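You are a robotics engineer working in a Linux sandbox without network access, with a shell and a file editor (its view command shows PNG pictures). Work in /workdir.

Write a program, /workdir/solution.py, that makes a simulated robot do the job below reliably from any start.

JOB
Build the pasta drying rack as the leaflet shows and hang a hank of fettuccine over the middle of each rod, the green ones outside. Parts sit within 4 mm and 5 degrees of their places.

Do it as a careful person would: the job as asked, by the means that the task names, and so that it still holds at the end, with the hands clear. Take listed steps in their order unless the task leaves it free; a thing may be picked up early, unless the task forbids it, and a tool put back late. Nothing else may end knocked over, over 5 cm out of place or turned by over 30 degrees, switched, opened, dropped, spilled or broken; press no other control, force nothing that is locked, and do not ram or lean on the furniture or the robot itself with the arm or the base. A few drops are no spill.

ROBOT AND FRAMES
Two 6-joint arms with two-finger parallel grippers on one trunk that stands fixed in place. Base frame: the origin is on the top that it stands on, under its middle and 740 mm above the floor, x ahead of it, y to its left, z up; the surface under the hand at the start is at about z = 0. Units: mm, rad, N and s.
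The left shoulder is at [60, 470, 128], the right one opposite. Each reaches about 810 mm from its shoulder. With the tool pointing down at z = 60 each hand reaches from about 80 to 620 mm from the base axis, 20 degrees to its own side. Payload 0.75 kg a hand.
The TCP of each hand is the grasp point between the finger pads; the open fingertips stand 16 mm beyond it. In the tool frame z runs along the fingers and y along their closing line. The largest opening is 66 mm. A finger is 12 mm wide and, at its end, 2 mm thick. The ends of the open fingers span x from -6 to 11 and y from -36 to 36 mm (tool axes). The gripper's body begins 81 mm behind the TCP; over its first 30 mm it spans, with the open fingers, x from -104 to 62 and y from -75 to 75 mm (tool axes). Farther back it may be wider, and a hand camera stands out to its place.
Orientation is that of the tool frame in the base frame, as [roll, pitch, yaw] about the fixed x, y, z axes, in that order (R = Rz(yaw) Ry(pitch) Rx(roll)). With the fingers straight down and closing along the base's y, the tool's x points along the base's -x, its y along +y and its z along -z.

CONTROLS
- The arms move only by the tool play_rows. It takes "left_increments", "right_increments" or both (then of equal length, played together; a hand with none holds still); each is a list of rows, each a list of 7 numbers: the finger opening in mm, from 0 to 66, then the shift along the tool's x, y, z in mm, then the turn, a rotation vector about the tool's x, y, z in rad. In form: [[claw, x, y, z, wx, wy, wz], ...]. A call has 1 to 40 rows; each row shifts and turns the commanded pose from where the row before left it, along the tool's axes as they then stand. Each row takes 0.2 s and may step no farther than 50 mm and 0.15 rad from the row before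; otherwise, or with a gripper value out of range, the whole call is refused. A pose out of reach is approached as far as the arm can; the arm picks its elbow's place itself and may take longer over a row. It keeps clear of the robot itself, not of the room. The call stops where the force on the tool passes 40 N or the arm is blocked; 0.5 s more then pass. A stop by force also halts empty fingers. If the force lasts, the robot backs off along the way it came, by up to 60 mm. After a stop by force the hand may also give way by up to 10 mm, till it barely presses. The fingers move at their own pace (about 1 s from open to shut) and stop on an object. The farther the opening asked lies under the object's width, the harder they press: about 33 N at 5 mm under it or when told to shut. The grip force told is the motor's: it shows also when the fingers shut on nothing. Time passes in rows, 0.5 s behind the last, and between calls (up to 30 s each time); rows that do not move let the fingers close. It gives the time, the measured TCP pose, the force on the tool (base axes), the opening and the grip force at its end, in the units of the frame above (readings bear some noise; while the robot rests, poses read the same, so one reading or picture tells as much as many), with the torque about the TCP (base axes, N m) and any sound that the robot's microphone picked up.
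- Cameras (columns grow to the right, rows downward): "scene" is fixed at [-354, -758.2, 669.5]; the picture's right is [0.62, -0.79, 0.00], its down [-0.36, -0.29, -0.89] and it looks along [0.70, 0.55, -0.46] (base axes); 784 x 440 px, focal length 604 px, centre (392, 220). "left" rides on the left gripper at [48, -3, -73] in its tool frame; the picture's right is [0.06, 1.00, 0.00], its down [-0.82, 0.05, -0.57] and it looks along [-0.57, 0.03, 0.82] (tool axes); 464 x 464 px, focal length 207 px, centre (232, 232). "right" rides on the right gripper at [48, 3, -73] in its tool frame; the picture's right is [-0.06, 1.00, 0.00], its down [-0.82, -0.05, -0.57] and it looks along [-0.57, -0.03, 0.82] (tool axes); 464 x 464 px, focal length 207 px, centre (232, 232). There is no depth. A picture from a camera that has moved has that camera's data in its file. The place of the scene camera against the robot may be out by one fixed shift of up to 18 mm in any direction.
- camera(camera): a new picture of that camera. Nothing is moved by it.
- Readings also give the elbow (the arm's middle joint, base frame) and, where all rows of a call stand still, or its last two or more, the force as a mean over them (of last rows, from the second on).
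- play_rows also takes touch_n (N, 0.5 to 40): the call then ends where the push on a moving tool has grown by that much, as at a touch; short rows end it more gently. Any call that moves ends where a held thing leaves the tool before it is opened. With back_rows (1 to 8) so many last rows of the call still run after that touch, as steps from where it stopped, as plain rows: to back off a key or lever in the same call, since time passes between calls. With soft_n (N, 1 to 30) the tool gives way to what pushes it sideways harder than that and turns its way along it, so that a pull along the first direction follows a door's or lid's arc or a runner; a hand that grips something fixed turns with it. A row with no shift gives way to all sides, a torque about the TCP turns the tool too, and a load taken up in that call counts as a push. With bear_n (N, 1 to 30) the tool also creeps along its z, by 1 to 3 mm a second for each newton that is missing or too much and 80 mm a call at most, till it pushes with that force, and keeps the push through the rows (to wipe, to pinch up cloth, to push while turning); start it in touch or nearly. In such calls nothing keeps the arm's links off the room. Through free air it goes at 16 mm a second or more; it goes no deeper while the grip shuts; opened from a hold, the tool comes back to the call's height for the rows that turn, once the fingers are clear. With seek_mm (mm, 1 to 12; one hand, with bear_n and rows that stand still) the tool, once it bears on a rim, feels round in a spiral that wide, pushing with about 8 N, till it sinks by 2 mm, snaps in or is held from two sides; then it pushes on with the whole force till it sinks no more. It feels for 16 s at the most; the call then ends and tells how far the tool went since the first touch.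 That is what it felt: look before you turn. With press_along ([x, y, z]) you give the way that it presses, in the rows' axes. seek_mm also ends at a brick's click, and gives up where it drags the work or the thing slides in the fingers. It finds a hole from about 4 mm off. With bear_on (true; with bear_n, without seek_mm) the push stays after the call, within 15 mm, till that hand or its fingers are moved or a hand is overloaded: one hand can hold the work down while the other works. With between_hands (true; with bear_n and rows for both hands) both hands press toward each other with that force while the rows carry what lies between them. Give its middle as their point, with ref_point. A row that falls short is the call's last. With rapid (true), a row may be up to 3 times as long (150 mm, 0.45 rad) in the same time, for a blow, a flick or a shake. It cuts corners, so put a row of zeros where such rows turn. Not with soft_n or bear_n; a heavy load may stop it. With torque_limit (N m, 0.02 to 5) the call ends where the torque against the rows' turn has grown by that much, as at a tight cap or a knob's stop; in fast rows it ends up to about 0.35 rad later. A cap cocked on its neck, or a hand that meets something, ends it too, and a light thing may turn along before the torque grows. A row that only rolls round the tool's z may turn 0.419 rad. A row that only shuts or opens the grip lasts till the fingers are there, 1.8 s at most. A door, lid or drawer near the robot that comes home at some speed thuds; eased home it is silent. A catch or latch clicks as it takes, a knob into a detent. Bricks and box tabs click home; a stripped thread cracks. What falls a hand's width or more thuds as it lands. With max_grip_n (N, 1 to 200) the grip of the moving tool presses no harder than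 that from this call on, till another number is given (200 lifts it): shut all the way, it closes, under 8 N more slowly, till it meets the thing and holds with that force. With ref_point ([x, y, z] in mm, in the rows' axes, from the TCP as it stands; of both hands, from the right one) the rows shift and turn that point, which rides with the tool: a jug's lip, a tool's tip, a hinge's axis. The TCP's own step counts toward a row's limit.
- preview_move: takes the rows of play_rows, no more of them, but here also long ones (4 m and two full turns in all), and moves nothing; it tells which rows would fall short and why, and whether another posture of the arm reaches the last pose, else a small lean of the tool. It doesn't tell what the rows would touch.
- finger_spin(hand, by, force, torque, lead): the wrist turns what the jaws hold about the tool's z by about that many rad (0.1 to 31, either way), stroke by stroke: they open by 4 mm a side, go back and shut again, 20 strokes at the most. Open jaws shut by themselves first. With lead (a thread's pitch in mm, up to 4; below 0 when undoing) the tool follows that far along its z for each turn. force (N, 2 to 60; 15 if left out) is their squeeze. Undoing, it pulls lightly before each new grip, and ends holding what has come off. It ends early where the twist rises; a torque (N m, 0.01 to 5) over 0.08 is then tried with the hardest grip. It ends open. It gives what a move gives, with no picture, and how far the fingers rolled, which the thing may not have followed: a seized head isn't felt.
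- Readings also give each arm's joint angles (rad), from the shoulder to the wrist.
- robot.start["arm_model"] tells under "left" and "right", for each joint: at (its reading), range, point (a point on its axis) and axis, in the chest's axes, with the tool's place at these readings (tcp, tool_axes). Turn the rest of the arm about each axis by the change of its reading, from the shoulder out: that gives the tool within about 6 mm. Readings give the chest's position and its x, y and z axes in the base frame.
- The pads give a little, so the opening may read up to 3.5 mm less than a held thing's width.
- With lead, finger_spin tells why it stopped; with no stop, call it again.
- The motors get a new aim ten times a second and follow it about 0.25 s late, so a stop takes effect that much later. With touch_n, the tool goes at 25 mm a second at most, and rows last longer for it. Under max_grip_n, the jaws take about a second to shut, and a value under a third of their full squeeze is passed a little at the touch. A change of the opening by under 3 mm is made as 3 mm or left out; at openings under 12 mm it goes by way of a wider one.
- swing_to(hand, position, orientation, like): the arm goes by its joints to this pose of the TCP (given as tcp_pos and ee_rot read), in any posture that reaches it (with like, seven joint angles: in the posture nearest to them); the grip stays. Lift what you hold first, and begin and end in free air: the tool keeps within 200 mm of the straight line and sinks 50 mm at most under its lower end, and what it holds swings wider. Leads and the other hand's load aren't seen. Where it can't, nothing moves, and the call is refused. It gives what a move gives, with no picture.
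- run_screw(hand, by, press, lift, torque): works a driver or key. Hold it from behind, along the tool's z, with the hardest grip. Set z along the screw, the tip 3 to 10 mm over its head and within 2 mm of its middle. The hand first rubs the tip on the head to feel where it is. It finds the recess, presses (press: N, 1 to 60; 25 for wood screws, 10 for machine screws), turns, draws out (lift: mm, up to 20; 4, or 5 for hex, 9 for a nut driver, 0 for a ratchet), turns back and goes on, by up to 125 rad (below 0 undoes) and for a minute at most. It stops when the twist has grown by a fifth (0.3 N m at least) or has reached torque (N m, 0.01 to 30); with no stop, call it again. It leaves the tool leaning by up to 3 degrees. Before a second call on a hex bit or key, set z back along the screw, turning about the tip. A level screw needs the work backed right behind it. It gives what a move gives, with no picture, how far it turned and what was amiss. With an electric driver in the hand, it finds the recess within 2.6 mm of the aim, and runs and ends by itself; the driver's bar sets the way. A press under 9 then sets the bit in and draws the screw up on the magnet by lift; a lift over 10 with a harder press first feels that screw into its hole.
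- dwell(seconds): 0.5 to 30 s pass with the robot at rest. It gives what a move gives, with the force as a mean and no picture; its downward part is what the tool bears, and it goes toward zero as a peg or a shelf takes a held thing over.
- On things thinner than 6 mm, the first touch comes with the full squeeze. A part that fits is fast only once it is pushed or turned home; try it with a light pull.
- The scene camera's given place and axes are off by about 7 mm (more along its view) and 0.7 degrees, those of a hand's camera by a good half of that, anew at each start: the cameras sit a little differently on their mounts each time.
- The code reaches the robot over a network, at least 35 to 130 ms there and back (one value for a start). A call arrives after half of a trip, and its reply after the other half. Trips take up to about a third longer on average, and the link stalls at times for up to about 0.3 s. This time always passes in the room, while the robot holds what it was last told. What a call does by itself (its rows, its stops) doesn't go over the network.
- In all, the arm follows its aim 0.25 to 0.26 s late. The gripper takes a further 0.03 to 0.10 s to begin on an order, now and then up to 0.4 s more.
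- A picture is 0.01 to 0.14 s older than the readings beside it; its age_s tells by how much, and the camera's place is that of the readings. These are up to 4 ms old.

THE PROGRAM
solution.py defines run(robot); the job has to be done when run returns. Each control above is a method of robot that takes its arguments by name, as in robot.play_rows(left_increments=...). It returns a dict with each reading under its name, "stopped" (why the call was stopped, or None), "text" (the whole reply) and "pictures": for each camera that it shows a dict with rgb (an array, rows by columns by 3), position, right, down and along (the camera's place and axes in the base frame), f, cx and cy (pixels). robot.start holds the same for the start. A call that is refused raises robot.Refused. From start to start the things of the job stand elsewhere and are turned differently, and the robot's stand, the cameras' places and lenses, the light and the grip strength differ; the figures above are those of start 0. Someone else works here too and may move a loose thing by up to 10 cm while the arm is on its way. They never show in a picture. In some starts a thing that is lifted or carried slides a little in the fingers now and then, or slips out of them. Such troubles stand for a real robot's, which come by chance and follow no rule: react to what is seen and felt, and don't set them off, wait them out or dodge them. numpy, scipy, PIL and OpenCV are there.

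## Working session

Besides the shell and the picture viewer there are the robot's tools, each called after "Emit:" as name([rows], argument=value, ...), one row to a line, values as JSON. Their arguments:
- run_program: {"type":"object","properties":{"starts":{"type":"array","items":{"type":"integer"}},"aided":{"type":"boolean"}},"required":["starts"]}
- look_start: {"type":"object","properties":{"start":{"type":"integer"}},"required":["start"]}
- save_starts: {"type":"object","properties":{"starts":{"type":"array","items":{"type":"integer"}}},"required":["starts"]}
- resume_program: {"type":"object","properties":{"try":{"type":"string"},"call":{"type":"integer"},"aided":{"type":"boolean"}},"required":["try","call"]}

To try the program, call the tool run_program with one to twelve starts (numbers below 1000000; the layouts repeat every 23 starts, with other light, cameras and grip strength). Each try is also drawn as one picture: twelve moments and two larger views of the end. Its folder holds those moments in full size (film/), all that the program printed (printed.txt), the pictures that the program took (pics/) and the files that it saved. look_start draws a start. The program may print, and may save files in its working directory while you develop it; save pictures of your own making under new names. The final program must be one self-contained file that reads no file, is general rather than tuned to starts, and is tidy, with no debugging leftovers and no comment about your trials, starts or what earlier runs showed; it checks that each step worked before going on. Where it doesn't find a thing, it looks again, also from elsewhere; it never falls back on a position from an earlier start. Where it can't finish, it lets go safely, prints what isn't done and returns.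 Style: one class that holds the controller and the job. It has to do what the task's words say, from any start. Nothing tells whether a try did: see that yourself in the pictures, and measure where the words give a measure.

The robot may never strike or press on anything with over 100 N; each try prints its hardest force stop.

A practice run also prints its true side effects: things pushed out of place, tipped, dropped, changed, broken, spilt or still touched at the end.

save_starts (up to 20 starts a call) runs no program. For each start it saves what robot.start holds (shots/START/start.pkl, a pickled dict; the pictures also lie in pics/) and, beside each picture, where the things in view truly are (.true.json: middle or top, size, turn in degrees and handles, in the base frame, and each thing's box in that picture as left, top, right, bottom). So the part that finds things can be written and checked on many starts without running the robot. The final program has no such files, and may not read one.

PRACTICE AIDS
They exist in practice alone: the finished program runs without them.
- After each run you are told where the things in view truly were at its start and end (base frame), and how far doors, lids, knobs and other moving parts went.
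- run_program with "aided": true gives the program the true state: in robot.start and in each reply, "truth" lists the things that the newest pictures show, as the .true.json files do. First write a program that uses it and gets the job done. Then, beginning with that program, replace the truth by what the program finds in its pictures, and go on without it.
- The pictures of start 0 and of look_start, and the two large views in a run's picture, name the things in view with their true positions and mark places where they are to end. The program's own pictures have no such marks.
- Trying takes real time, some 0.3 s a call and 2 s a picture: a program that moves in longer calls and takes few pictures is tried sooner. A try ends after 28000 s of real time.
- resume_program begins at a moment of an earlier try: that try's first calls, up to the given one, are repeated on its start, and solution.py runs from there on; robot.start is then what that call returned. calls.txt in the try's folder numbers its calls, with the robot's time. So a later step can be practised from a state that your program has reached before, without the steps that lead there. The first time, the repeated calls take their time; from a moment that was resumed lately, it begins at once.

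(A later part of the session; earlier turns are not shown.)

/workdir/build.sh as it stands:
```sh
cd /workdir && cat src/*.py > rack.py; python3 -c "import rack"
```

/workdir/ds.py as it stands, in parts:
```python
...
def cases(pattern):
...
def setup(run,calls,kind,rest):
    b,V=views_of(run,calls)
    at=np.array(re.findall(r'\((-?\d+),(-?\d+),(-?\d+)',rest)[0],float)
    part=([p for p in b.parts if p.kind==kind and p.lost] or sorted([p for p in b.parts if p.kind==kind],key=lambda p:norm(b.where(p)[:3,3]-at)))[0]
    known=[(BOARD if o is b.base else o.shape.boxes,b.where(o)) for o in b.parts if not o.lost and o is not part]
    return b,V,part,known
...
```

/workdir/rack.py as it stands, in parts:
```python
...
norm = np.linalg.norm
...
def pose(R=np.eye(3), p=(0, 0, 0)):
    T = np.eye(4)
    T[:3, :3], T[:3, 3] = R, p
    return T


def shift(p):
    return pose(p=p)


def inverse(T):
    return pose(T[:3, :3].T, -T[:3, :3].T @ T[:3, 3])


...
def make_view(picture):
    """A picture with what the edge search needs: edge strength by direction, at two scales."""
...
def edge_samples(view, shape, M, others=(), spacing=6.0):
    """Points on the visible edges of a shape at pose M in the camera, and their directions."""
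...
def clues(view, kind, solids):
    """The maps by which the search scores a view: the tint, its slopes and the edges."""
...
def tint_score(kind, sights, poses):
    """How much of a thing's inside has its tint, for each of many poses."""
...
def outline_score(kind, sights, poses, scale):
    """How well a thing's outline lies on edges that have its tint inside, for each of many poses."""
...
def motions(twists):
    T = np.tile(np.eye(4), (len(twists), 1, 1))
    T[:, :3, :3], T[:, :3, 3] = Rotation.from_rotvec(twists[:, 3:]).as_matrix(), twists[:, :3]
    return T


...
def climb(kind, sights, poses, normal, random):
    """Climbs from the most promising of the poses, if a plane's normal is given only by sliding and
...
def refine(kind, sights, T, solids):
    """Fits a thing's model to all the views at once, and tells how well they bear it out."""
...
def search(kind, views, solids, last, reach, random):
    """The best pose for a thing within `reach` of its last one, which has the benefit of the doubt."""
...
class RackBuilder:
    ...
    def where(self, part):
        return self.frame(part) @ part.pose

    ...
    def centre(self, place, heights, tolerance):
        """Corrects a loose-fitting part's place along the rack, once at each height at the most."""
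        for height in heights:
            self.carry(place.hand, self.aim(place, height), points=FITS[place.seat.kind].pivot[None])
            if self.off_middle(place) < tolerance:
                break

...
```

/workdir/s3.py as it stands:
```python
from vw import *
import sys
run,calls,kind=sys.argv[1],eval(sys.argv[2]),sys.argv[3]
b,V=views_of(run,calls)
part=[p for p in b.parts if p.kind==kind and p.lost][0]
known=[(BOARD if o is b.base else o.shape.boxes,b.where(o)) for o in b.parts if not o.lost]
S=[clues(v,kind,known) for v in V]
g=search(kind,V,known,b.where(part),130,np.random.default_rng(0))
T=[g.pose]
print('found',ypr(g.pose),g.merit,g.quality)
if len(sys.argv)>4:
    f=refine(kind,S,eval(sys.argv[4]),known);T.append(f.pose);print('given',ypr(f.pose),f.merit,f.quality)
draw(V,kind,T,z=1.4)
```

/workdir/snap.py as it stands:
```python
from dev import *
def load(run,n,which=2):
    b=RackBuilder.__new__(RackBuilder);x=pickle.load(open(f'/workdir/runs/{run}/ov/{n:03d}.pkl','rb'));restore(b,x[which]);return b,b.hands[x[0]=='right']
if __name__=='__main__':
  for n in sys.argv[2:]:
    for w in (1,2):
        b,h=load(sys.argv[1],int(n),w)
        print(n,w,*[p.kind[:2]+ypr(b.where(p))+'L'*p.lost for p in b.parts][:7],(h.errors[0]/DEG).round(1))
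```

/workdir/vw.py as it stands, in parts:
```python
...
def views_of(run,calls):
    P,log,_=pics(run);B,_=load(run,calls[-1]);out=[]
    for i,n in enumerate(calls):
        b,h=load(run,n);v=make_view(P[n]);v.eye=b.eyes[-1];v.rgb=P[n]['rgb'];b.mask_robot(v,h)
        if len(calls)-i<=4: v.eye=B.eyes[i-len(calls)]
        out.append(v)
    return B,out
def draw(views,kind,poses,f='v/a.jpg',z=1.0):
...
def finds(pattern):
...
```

View /workdir/v/a.jpg

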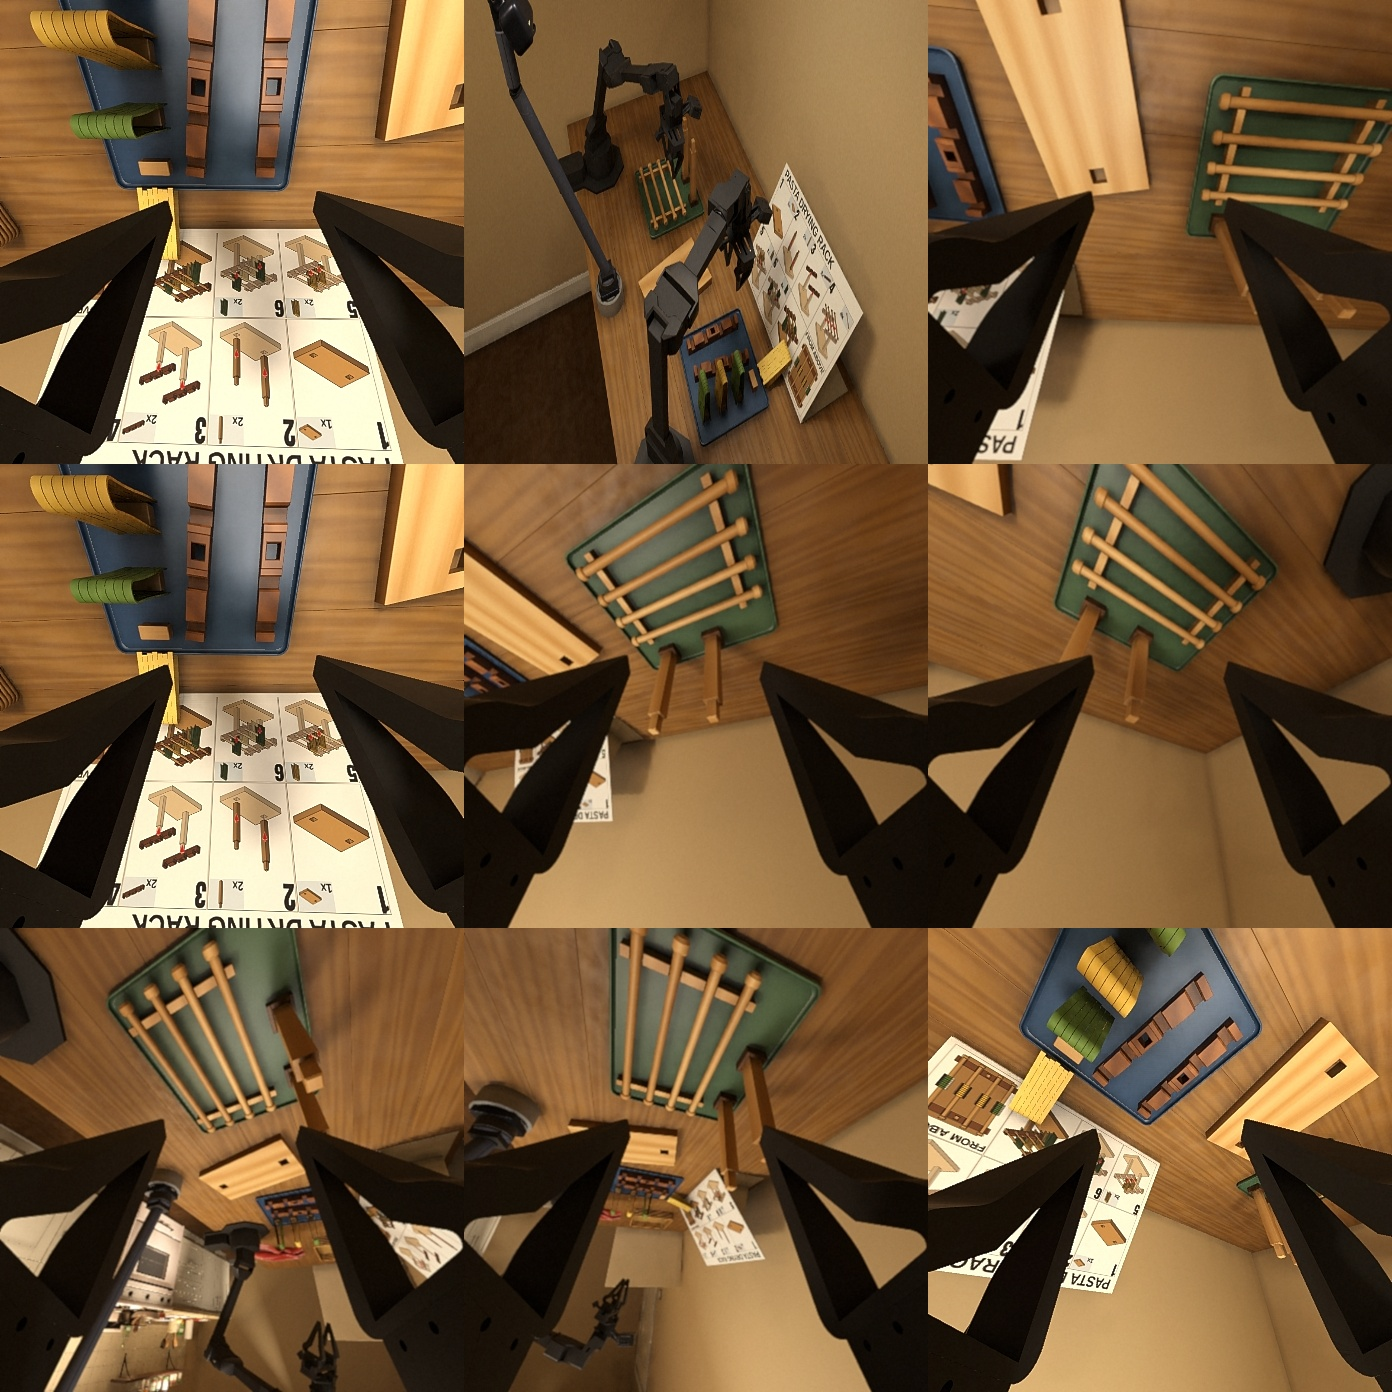

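```bash
cd /workdir && cat > ds2.py <<'EOF'
from ds import *
D=pickle.load(open('ds0.pkl','rb'))+pickle.load(open('ds1.pkl','rb'))
R={(c[0],c[2][0]):c[5] for c in cases('031*')}
cur=None;out=[]
for run,kind,calls,lab,T,merit,x in D:
    if lab=='F' and merit<.75: continue
    if cur!=(run,calls): cur=(run,calls);b,V,part,known=setup(run,calls,kind,R[run,calls[0]])
    n=sum(len(edge_samples(v,MODELS[kind],inverse(v.eye.pose)@T)[0]) for v in V)
    out.append((kind,lab,x[2],x[5],x[6],x[3]/n,run,calls[0]))
for o in sorted(out): print(o[0],o[1],np.array(o[2:6]).round(2),o[6][-3:],o[7])
pickle.dump(out,open('dsf.pkl','wb'))
EOF
python3 ds2.py
```

```text
bar F [0.52 0.79 0.   0.74] 121 142
bar F [0.55 0.69 0.18 0.99] 123 80
bar F [0.57 0.74 0.11 1.08] 123 80
bar T [0.83 1.14 0.68 0.83] 125 79
bar T [0.89 0.94 0.52 0.99] 122 55
bar T [0.91 1.52 0.89 0.82] 123 80
bar T [0.91 1.77 0.89 0.81] 121 142
green hank F [0.52 0.7  0.36 0.84] 122 146
green hank F [0.63 0.61 0.   0.63] 125 52
green hank F [0.63 0.61 0.   0.64] 125 52
green hank F [0.68 0.68 0.   0.29] 123 188
green hank F [0.7  0.79 0.   0.77] 124 79
green hank F [0.7  0.58 0.   0.75] 123 188
green hank F [0.73 0.74 0.   0.75] 124 79
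green hank F [0.81 0.55 0.01 0.92] 121 194
green hank F [0.92 0.66 0.02 1.  ] 121 194
green hank T [0.86 1.27 0.58 0.98] 122 146
green hank T [0.86 1.02 0.48 0.99] 124 79
green hank T [0.87 0.76 0.29 1.01] 123 188
green hank T [0.88 0.85 0.25 0.99] 121 194
green hank T [0.88 1.2  0.66 1.  ] 125 52
post F [0.42 0.85 0.83 0.61] 121 78
post F [0.53 0.89 0.85 0.5 ] 122 111
post F [0.56 0.66 0.81 0.89] 122 186
post F [0.62 0.69 0.87 0.24] 122 111
post F [0.62 0.58 0.83 0.62] 122 186
post F [0.65 0.84 0.85 0.6 ] 122 118
post F [0.65 0.84 0.86 0.69] 122 118
post F [0.66 0.41 0.38 0.59] 125 107
post F [0.67 0.4  0.35 0.58] 125 107
post T [0.53 0.4  0.52 0.86] 123 216
post T [0.83 0.5  0.52 0.89] 121 78
post T [0.87 0.57 0.61 1.  ] 123 135
post T [0.9  0.51 0.53 0.89] 125 107
post T [0.9  0.44 0.75 0.9 ] 122 118
post T [0.9  0.44 0.46 0.89] 124 162
post T [0.91 0.52 0.57 0.89] 122 186
post T [0.92 0.88 0.7  0.99] 125 169
post T [0.93 1.02 0.82 0.98] 124 107
post T [0.95 0.49 0.69 0.85] 122 111
rod F [0.39 1.1  0.81 0.92] 121 104
rod F [0.43 1.09 0.79 0.72] 121 104
rod F [0.44 1.11 0.76 0.79] 121 111
rod F [0.52 1.1  0.35 1.  ] 123 54
rod F [0.52 1.02 0.28 1.  ] 123 54
rod F [0.52 0.75 0.31 0.05] 125 141
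rod F [0.58 0.63 0.11 1.  ] 125 134
rod F [0.62 0.62 0.2  0.97] 125 141
rod F [0.66 0.54 0.16 0.92] 125 134
rod F [0.67 0.73 0.43 0.9 ] 122 83
rod F [0.75 0.32 0.01 0.68] 121 111
rod F [0.77 1.19 0.74 0.77] 122 83
rod T [0.69 0.88 0.24 1.  ] 121 104
rod T [0.71 0.84 0.21 1.  ] 121 111
rod T [0.78 1.16 0.67 0.99] 123 162
rod T [0.79 1.24 0.43 0.99] 121 49
rod T [0.81 1.05 0.35 1.  ] 124 189
rod T [0.84 1.01 0.26 1.  ] 123 54
rod T [0.85 1.01 0.3  1.  ] 122 83
rod T [0.86 1.06 0.42 0.97] 124 134
rod T [0.89 0.9  0.21 0.99] 125 196
yellow hank F [0.59 1.06 0.58 1.03] 125 222
yellow hank F [0.6  1.02 0.78 0.88] 125 222
yellow hank F [0.76 0.56 0.   1.  ] 124 51
yellow hank F [0.82 0.39 0.   0.54] 123 107
yellow hank F [0.83 0.55 0.   1.  ] 124 51
yellow hank F [0.83 0.4  0.   0.96] 123 107
yellow hank F [0.91 1.29 0.75 1.  ] 121 168
yellow hank F [0.91 1.29 0.75 1.  ] 121 168
yellow hank T [0.83 0.69 0.38 0.82] 125 222
yellow hank T [0.84 0.98 0.43 1.  ] 122 223
yellow hank T [0.85 0.75 0.31 1.08] 124 51
yellow hank T [0.89 1.73 0.82 1.  ] 123 107
yellow hank T [0.92 0.81 0.45 1.01] 121 168
```

```bash
cd /workdir && sed -n '/^12[0-9] DROP/,/^15[0-9] PICK/p' runs/031_start125/log.txt | grep -v look | head -20; grep -E "^2[01][0-9] " runs/031_start123/log.txt | grep -v look; python3 s3.py 031_start125 [134,136,138] rod; cp v/a.jpg v/b.jpg; python3 s3.py 031_start123 [216,218,220] post; python3 -c "
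import cv2,numpy as np
cv2.imwrite('v/a.jpg',np.vstack([cv2.imread('v/b.jpg'),cv2.imread('v/a.jpg')]))"
```

```text
126 DROP rod (256,12,107 y-90 t2)
131 FIND rod (256,12,106 y-90 t2)
134      truth drying rod [255.0, 19.0, 45.0] -88.0 27
138   recognise rod 130 False 0.81/0.56 (281,-3,7 y-6 t2)
138 TROUBLE a rod is not to be seen
139 TRUTH rod [255.  19.  45.]
139 FIND rod (256,12,106 y-90 t2)
145   recognise rod 200 False 0.82/0.52 (307,-5,9 y176 t1)
145 TROUBLE a rod is not to be seen
146 TRUTH rod [255.  19.  45.]
146 FIND rod (255,19,45 y0 t0)
152   recognise rod 130 False 0.79/0.50 (304,8,23 y-3 t36)
152 TROUBLE a rod is not to be seen
152 PICK post l w22 l30 c0.3+0.0 at [414. 264. 101.] t 313.8 cpu 68
206 held 21.1 [-1.2  0.   1.2 -0.3  0.1  1. ]
206 DROP post (415,161,140 y-90 t0)
211 FIND post (415,161,143 y-90 t0)
216      truth rack post [417.0, 175.0, 101.0] -90.0 6
found (281,-2,8 y174 t2) 0.815518461490774 0.5731010666406907
found (414,171,101 y-91 t6) 1.0760904342438238 0.8802825196606621
```

View /workdir/v/a.jpg

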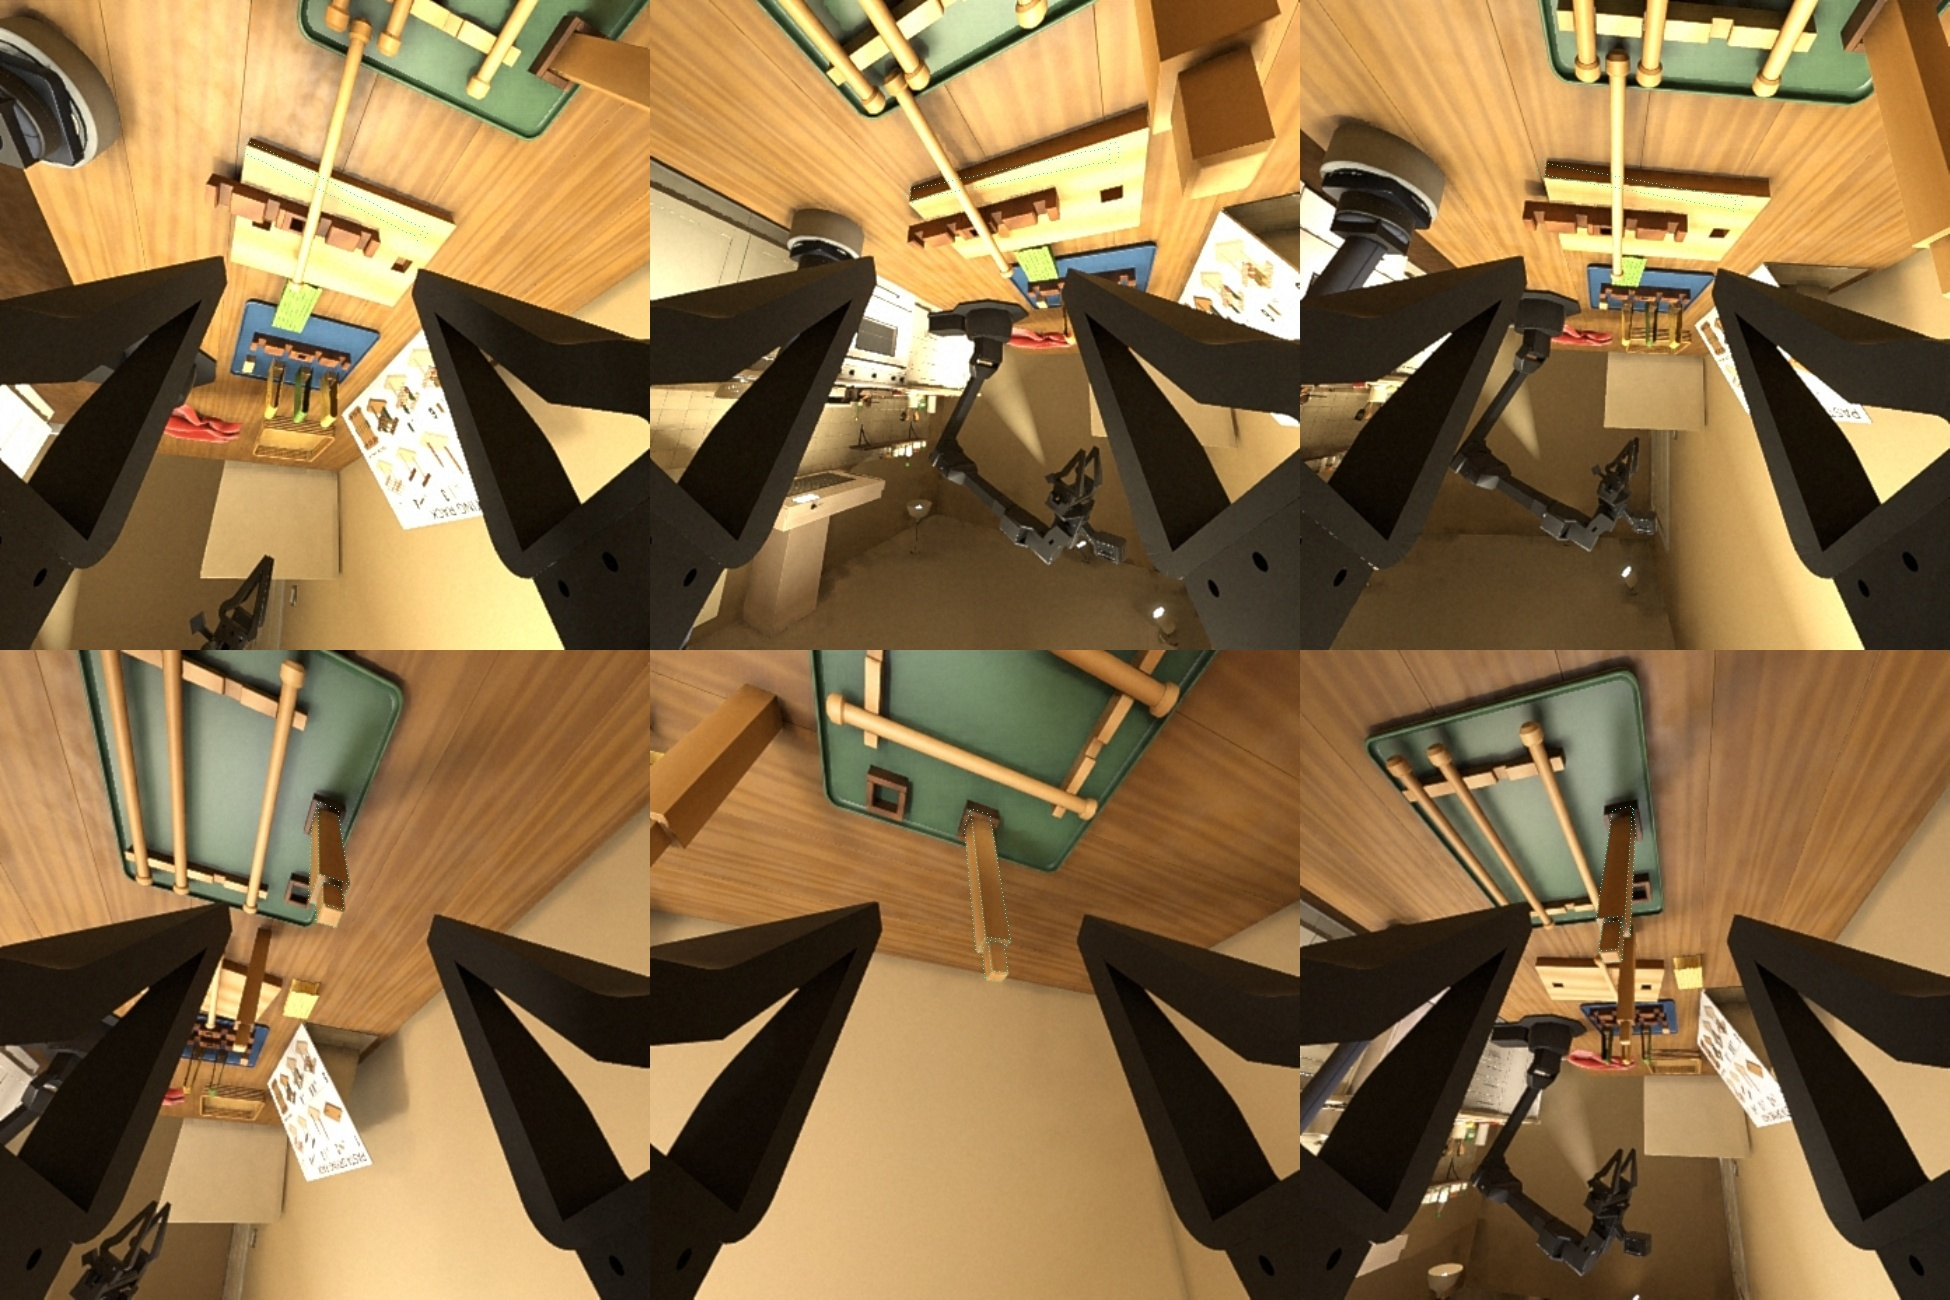

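```bash
cd /workdir && cat > s4.py <<'EOF'
from vw import *
import sys
run,calls,kind=sys.argv[1],eval(sys.argv[2]),sys.argv[3]
b,V=views_of(run,calls)
part=[p for p in b.parts if p.kind==kind and p.lost][0]
known=[(BOARD if o is b.base else o.shape.boxes,b.where(o)) for o in b.parts if not o.lost]
S=[clues(v,kind,known) for v in V];rng=np.random.default_rng(0)
T0=eval(sys.argv[4])
P=T0@motions(rng.normal(size=(20000,6))*[8,8,8,.1,.1,.1])
F=[refine(kind,S,T,known) for T in climb(kind,S,P,None,rng)]+[refine(kind,S,T,known) for T in P[:30]]
f=max(F,key=lambda f:f.merit)
print(ypr(f.pose),f.pose[:3,:3].round(2),f.merit,f.quality,[outline_score(kind,S,f.pose[None],s) for s in (0,1)],tint_score(kind,S,f.pose[None]))
draw(V,kind,[f.pose],z=1)
im=cv2.imread('v/a.jpg');t=np.hstack([s.tint for s in S]);e=np.hstack([s.scales[1].edges.max(0) for s in S])
cv2.imwrite('v/a.jpg',np.vstack([im,*[cv2.cvtColor(np.clip(x*255,0,255).astype(np.uint8),8) for x in (t,e*2)]]))
EOF
python3 s4.py 031_start125 [134,136,138] rod "pose(rot_z(-88*DEG)@rot_y(-12*DEG),(255,16,45))"
```

```text
(252,17,46 y-88 t17) [[ 0.04  1.   -0.05]
 [-0.96  0.05  0.28]
 [ 0.28  0.04  0.96]] 1.010639461719808 0.8350625037857916 [array([0.83]), array([0.44])] [0.15]
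```

View /workdir/v/a.jpg

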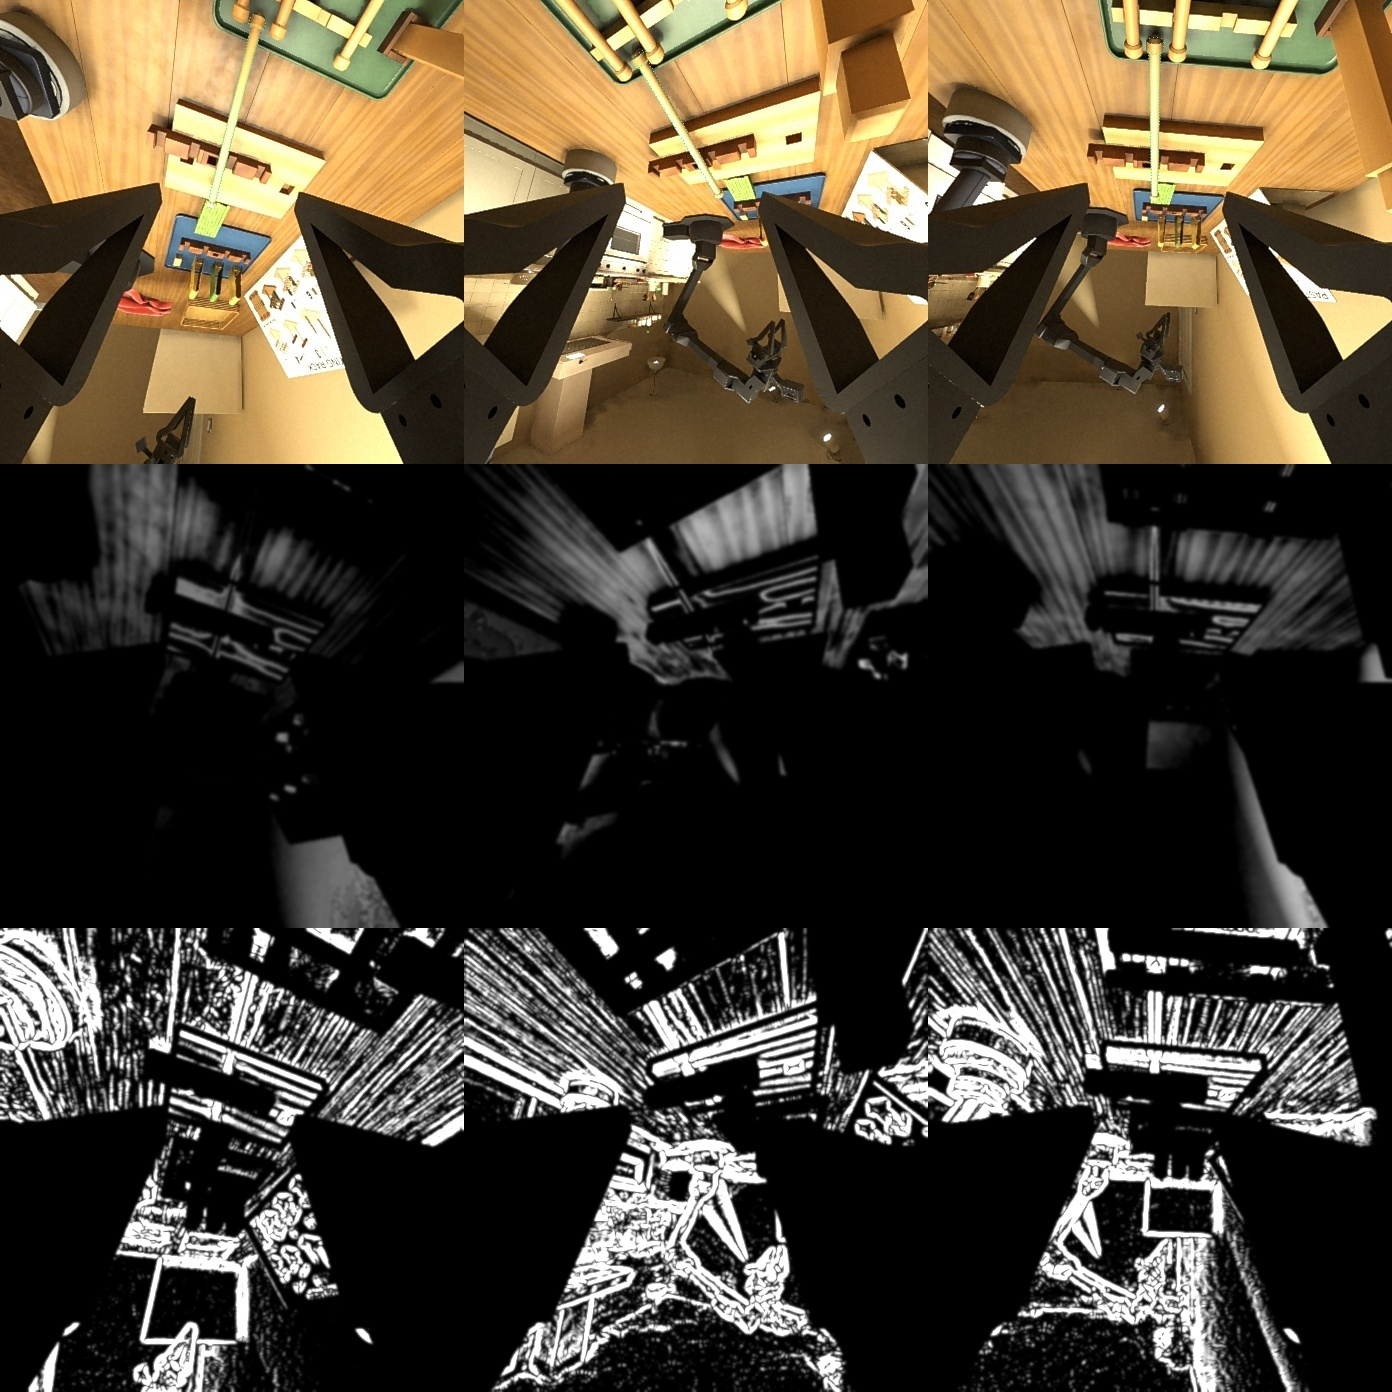

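```bash
cd /workdir && cat > rb.py <<'EOF'
"recall of the first-stage searches"
from ds import *
import importlib
def build():
    out=[]
    C=[c for c in cases('03[1-9]*') if c[3]>50]
    known_truth={('030_start120','post'):(219,-45,35),('030_start118','rod'):(360,190,21)}
    for c in finds('030*'):
        if c[3]>50 and (c[0],c[1]) in known_truth and c[2][0]>70: C.append((*c,np.array(known_truth[c[0],c[1]],float)))
    for run,kind,calls,reach,verdict,rest,truth in C:
        b,V,part,known=setup(run,calls,kind,rest)
        if norm((b.where(part)[:3,3]-truth)[:2])<1.5 and abs(b.where(part)[0,0]-1)<1e-6: continue
        out.append((run,kind,calls,reach,truth,b.where(part),known,[(dict(rgb=v.rgb,f=v.f,cx=v.centre[0]+.5,cy=v.centre[1]+.5),v.eye.pose,v.depth.astype(np.float16)) for v in V]))
    pickle.dump(out,open('rb.pkl','wb'))
def views(c):
    V=[]
    for p,E,d in c[7]:
        v=make_view(p);v.eye=Record(pose=E);v.depth=d.astype(np.float32);v.rgb=p['rgb'];V.append(v)
    return V
if __name__=='__main__':
    if sys.argv[1]=='build': build();sys.exit()
    C=[c for c in pickle.load(open('rb.pkl','rb')) if re.search(sys.argv[2],f'{c[0]} {c[1]} {c[2][0]}')]
    for c in C[int(sys.argv[1])::2]:
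        run,kind,calls,reach,truth,last,known,_=c;V=views(c);t=time.time()
        F=[search(kind,V,known,last,reach,np.random.default_rng(s)) for s in range(3)]
        print(kind,run[:3],run[-3:],calls[0],reach,*['%s%.2f'%('+' if norm(f.pose[:3,3]-truth)<20 else '-',f.merit) for f in F],'%.1fs'%((time.time()-t)/3),flush=True)
EOF
cat > rb.sh <<'EOF'
cd /workdir; sh build.sh; (timeout 570 python3 rb.py 0 "$1" > o1.txt & timeout 570 python3 rb.py 1 "$1" > o2.txt; wait); cat o1.txt o2.txt | sort
EOF
python3 rb.py build && sh rb.sh 'rod|post'
```

```text
post 030 120 105 340 -0.89 -0.86 -0.91 3.3s
post 030 120 213 130 -0.76 -0.66 -0.68 3.4s
post 030 120 222 200 -0.74 -0.63 -0.67 3.6s
post 030 120 231 270 -0.66 -1.18 -0.66 3.3s
post 030 120 240 340 -1.00 -0.97 -0.99 2.9s
post 030 120 255 130 -0.83 -0.84 -0.85 3.8s
post 030 120 264 200 -0.90 -0.90 -0.89 3.5s
post 030 120 273 270 -0.88 -0.74 -0.82 3.5s
post 030 120 282 340 -0.92 -0.95 -0.93 3.4s
post 030 120 293 130 -0.82 -0.83 -0.81 3.4s
post 030 120 302 200 -0.82 -0.82 -0.82 3.6s
post 030 120 311 270 -0.80 -0.77 -0.90 3.7s
post 030 120 320 340 -0.88 -0.86 -0.88 3.3s
post 030 120 331 130 -0.83 -0.82 -0.81 4.1s
post 030 120 345 270 -0.81 -0.79 -0.92 3.7s
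post 030 120 354 340 -0.88 -0.87 -0.86 3.4s
post 030 120 74 130 +1.21 +1.21 +1.21 3.8s
post 030 120 87 200 -0.70 -0.67 -0.70 4.2s
post 030 120 96 270 +1.22 +1.23 +1.23 3.6s
post 031 121 78 130 +1.03 +1.03 +1.03 4.3s
post 031 122 111 130 -0.93 -0.84 -0.82 4.0s
post 031 122 118 200 -0.96 -1.00 -1.01 3.6s
post 031 122 186 130 -1.27 -1.27 -1.27 4.1s
post 031 123 135 130 +1.10 +1.10 +1.10 3.8s
post 031 123 216 130 +1.08 +1.08 +1.08 4.0s
post 031 124 107 130 +1.33 +1.33 +1.33 3.9s
post 031 124 162 130 +1.08 +1.08 +1.08 3.8s
post 031 125 107 130 +1.10 +1.10 +1.10 3.9s
post 031 125 169 130 +1.27 +1.27 +1.27 4.1s
rod 030 118 169 130 +1.13 +1.19 +1.18 2.3s
rod 030 118 178 200 +1.20 +1.23 +1.25 2.4s
rod 031 121 104 130 +0.96 +1.05 +0.96 2.4s
rod 031 121 111 200 +1.02 +1.02 +1.01 2.3s
rod 031 121 49 130 +1.19 +1.19 +1.19 2.3s
rod 031 122 83 130 +1.23 -0.92 +0.94 2.5s
rod 031 123 162 130 +1.19 +1.18 +1.19 2.2s
rod 031 123 54 130 +1.17 +1.07 +1.05 2.4s
rod 031 124 134 130 +1.27 +1.20 +1.18 2.2s
rod 031 124 189 130 +1.20 +1.20 +1.20 2.1s
rod 031 125 134 130 -0.82 -0.91 -0.89 2.2s
rod 031 125 141 200 -0.88 -0.83 -0.81 2.4s
rod 031 125 196 130 +1.23 +1.23 +1.14 2.3s/workdir/rb.py:13: RuntimeWarning: overflow encountered in cast
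  out.append((run,kind,calls,reach,truth,b.where(part),known,[(dict(rgb=v.rgb,f=v.f,cx=v.centre[0]+.5,cy=v.centre[1]+.5),v.eye.pose,v.depth.astype(np.float16)) for v in V]))
```

```bash
cd /workdir && cat > rv.py <<'EOF'
from rb import *
C=[c for c in pickle.load(open('rb.pkl','rb')) if re.search(sys.argv[1],f'{c[0]} {c[1]} {c[2][0]}$')];rows=[]
for c in C:
    V=views(c);f=search(c[1],V,c[6],c[5],c[3],np.random.default_rng(0));draw(V,c[1],[f.pose,shift(c[4])],z=1);rows.append(cv2.imread('v/a.jpg'));print(c[:5],ypr(c[5]),ypr(f.pose))
cv2.imwrite('v/a.jpg',np.vstack(rows))
EOF
python3 rv.py '120 post (87|105|213)\$|122 post 111'
```

```text
('031_start122', 'post', [111, 113, 115], 130, array([336., 187.,  27.])) (334,59,179 y-90 t0) (281,-88,26 y-73 t93)
('030_start120', 'post', [87, 89, 91], 200, array([219., -45.,  35.])) (310,28,21 y-84 t101) (248,-86,34 y8 t101)
('030_start120', 'post', [105, 107, 109], 340, array([219., -45.,  35.])) (310,28,21 y-84 t101) (11,-187,65 y-15 t98)
('030_start120', 'post', [213, 215, 217], 130, array([219., -45.,  35.])) (310,29,21 y-84 t100) (319,1,14 y99 t91)
```

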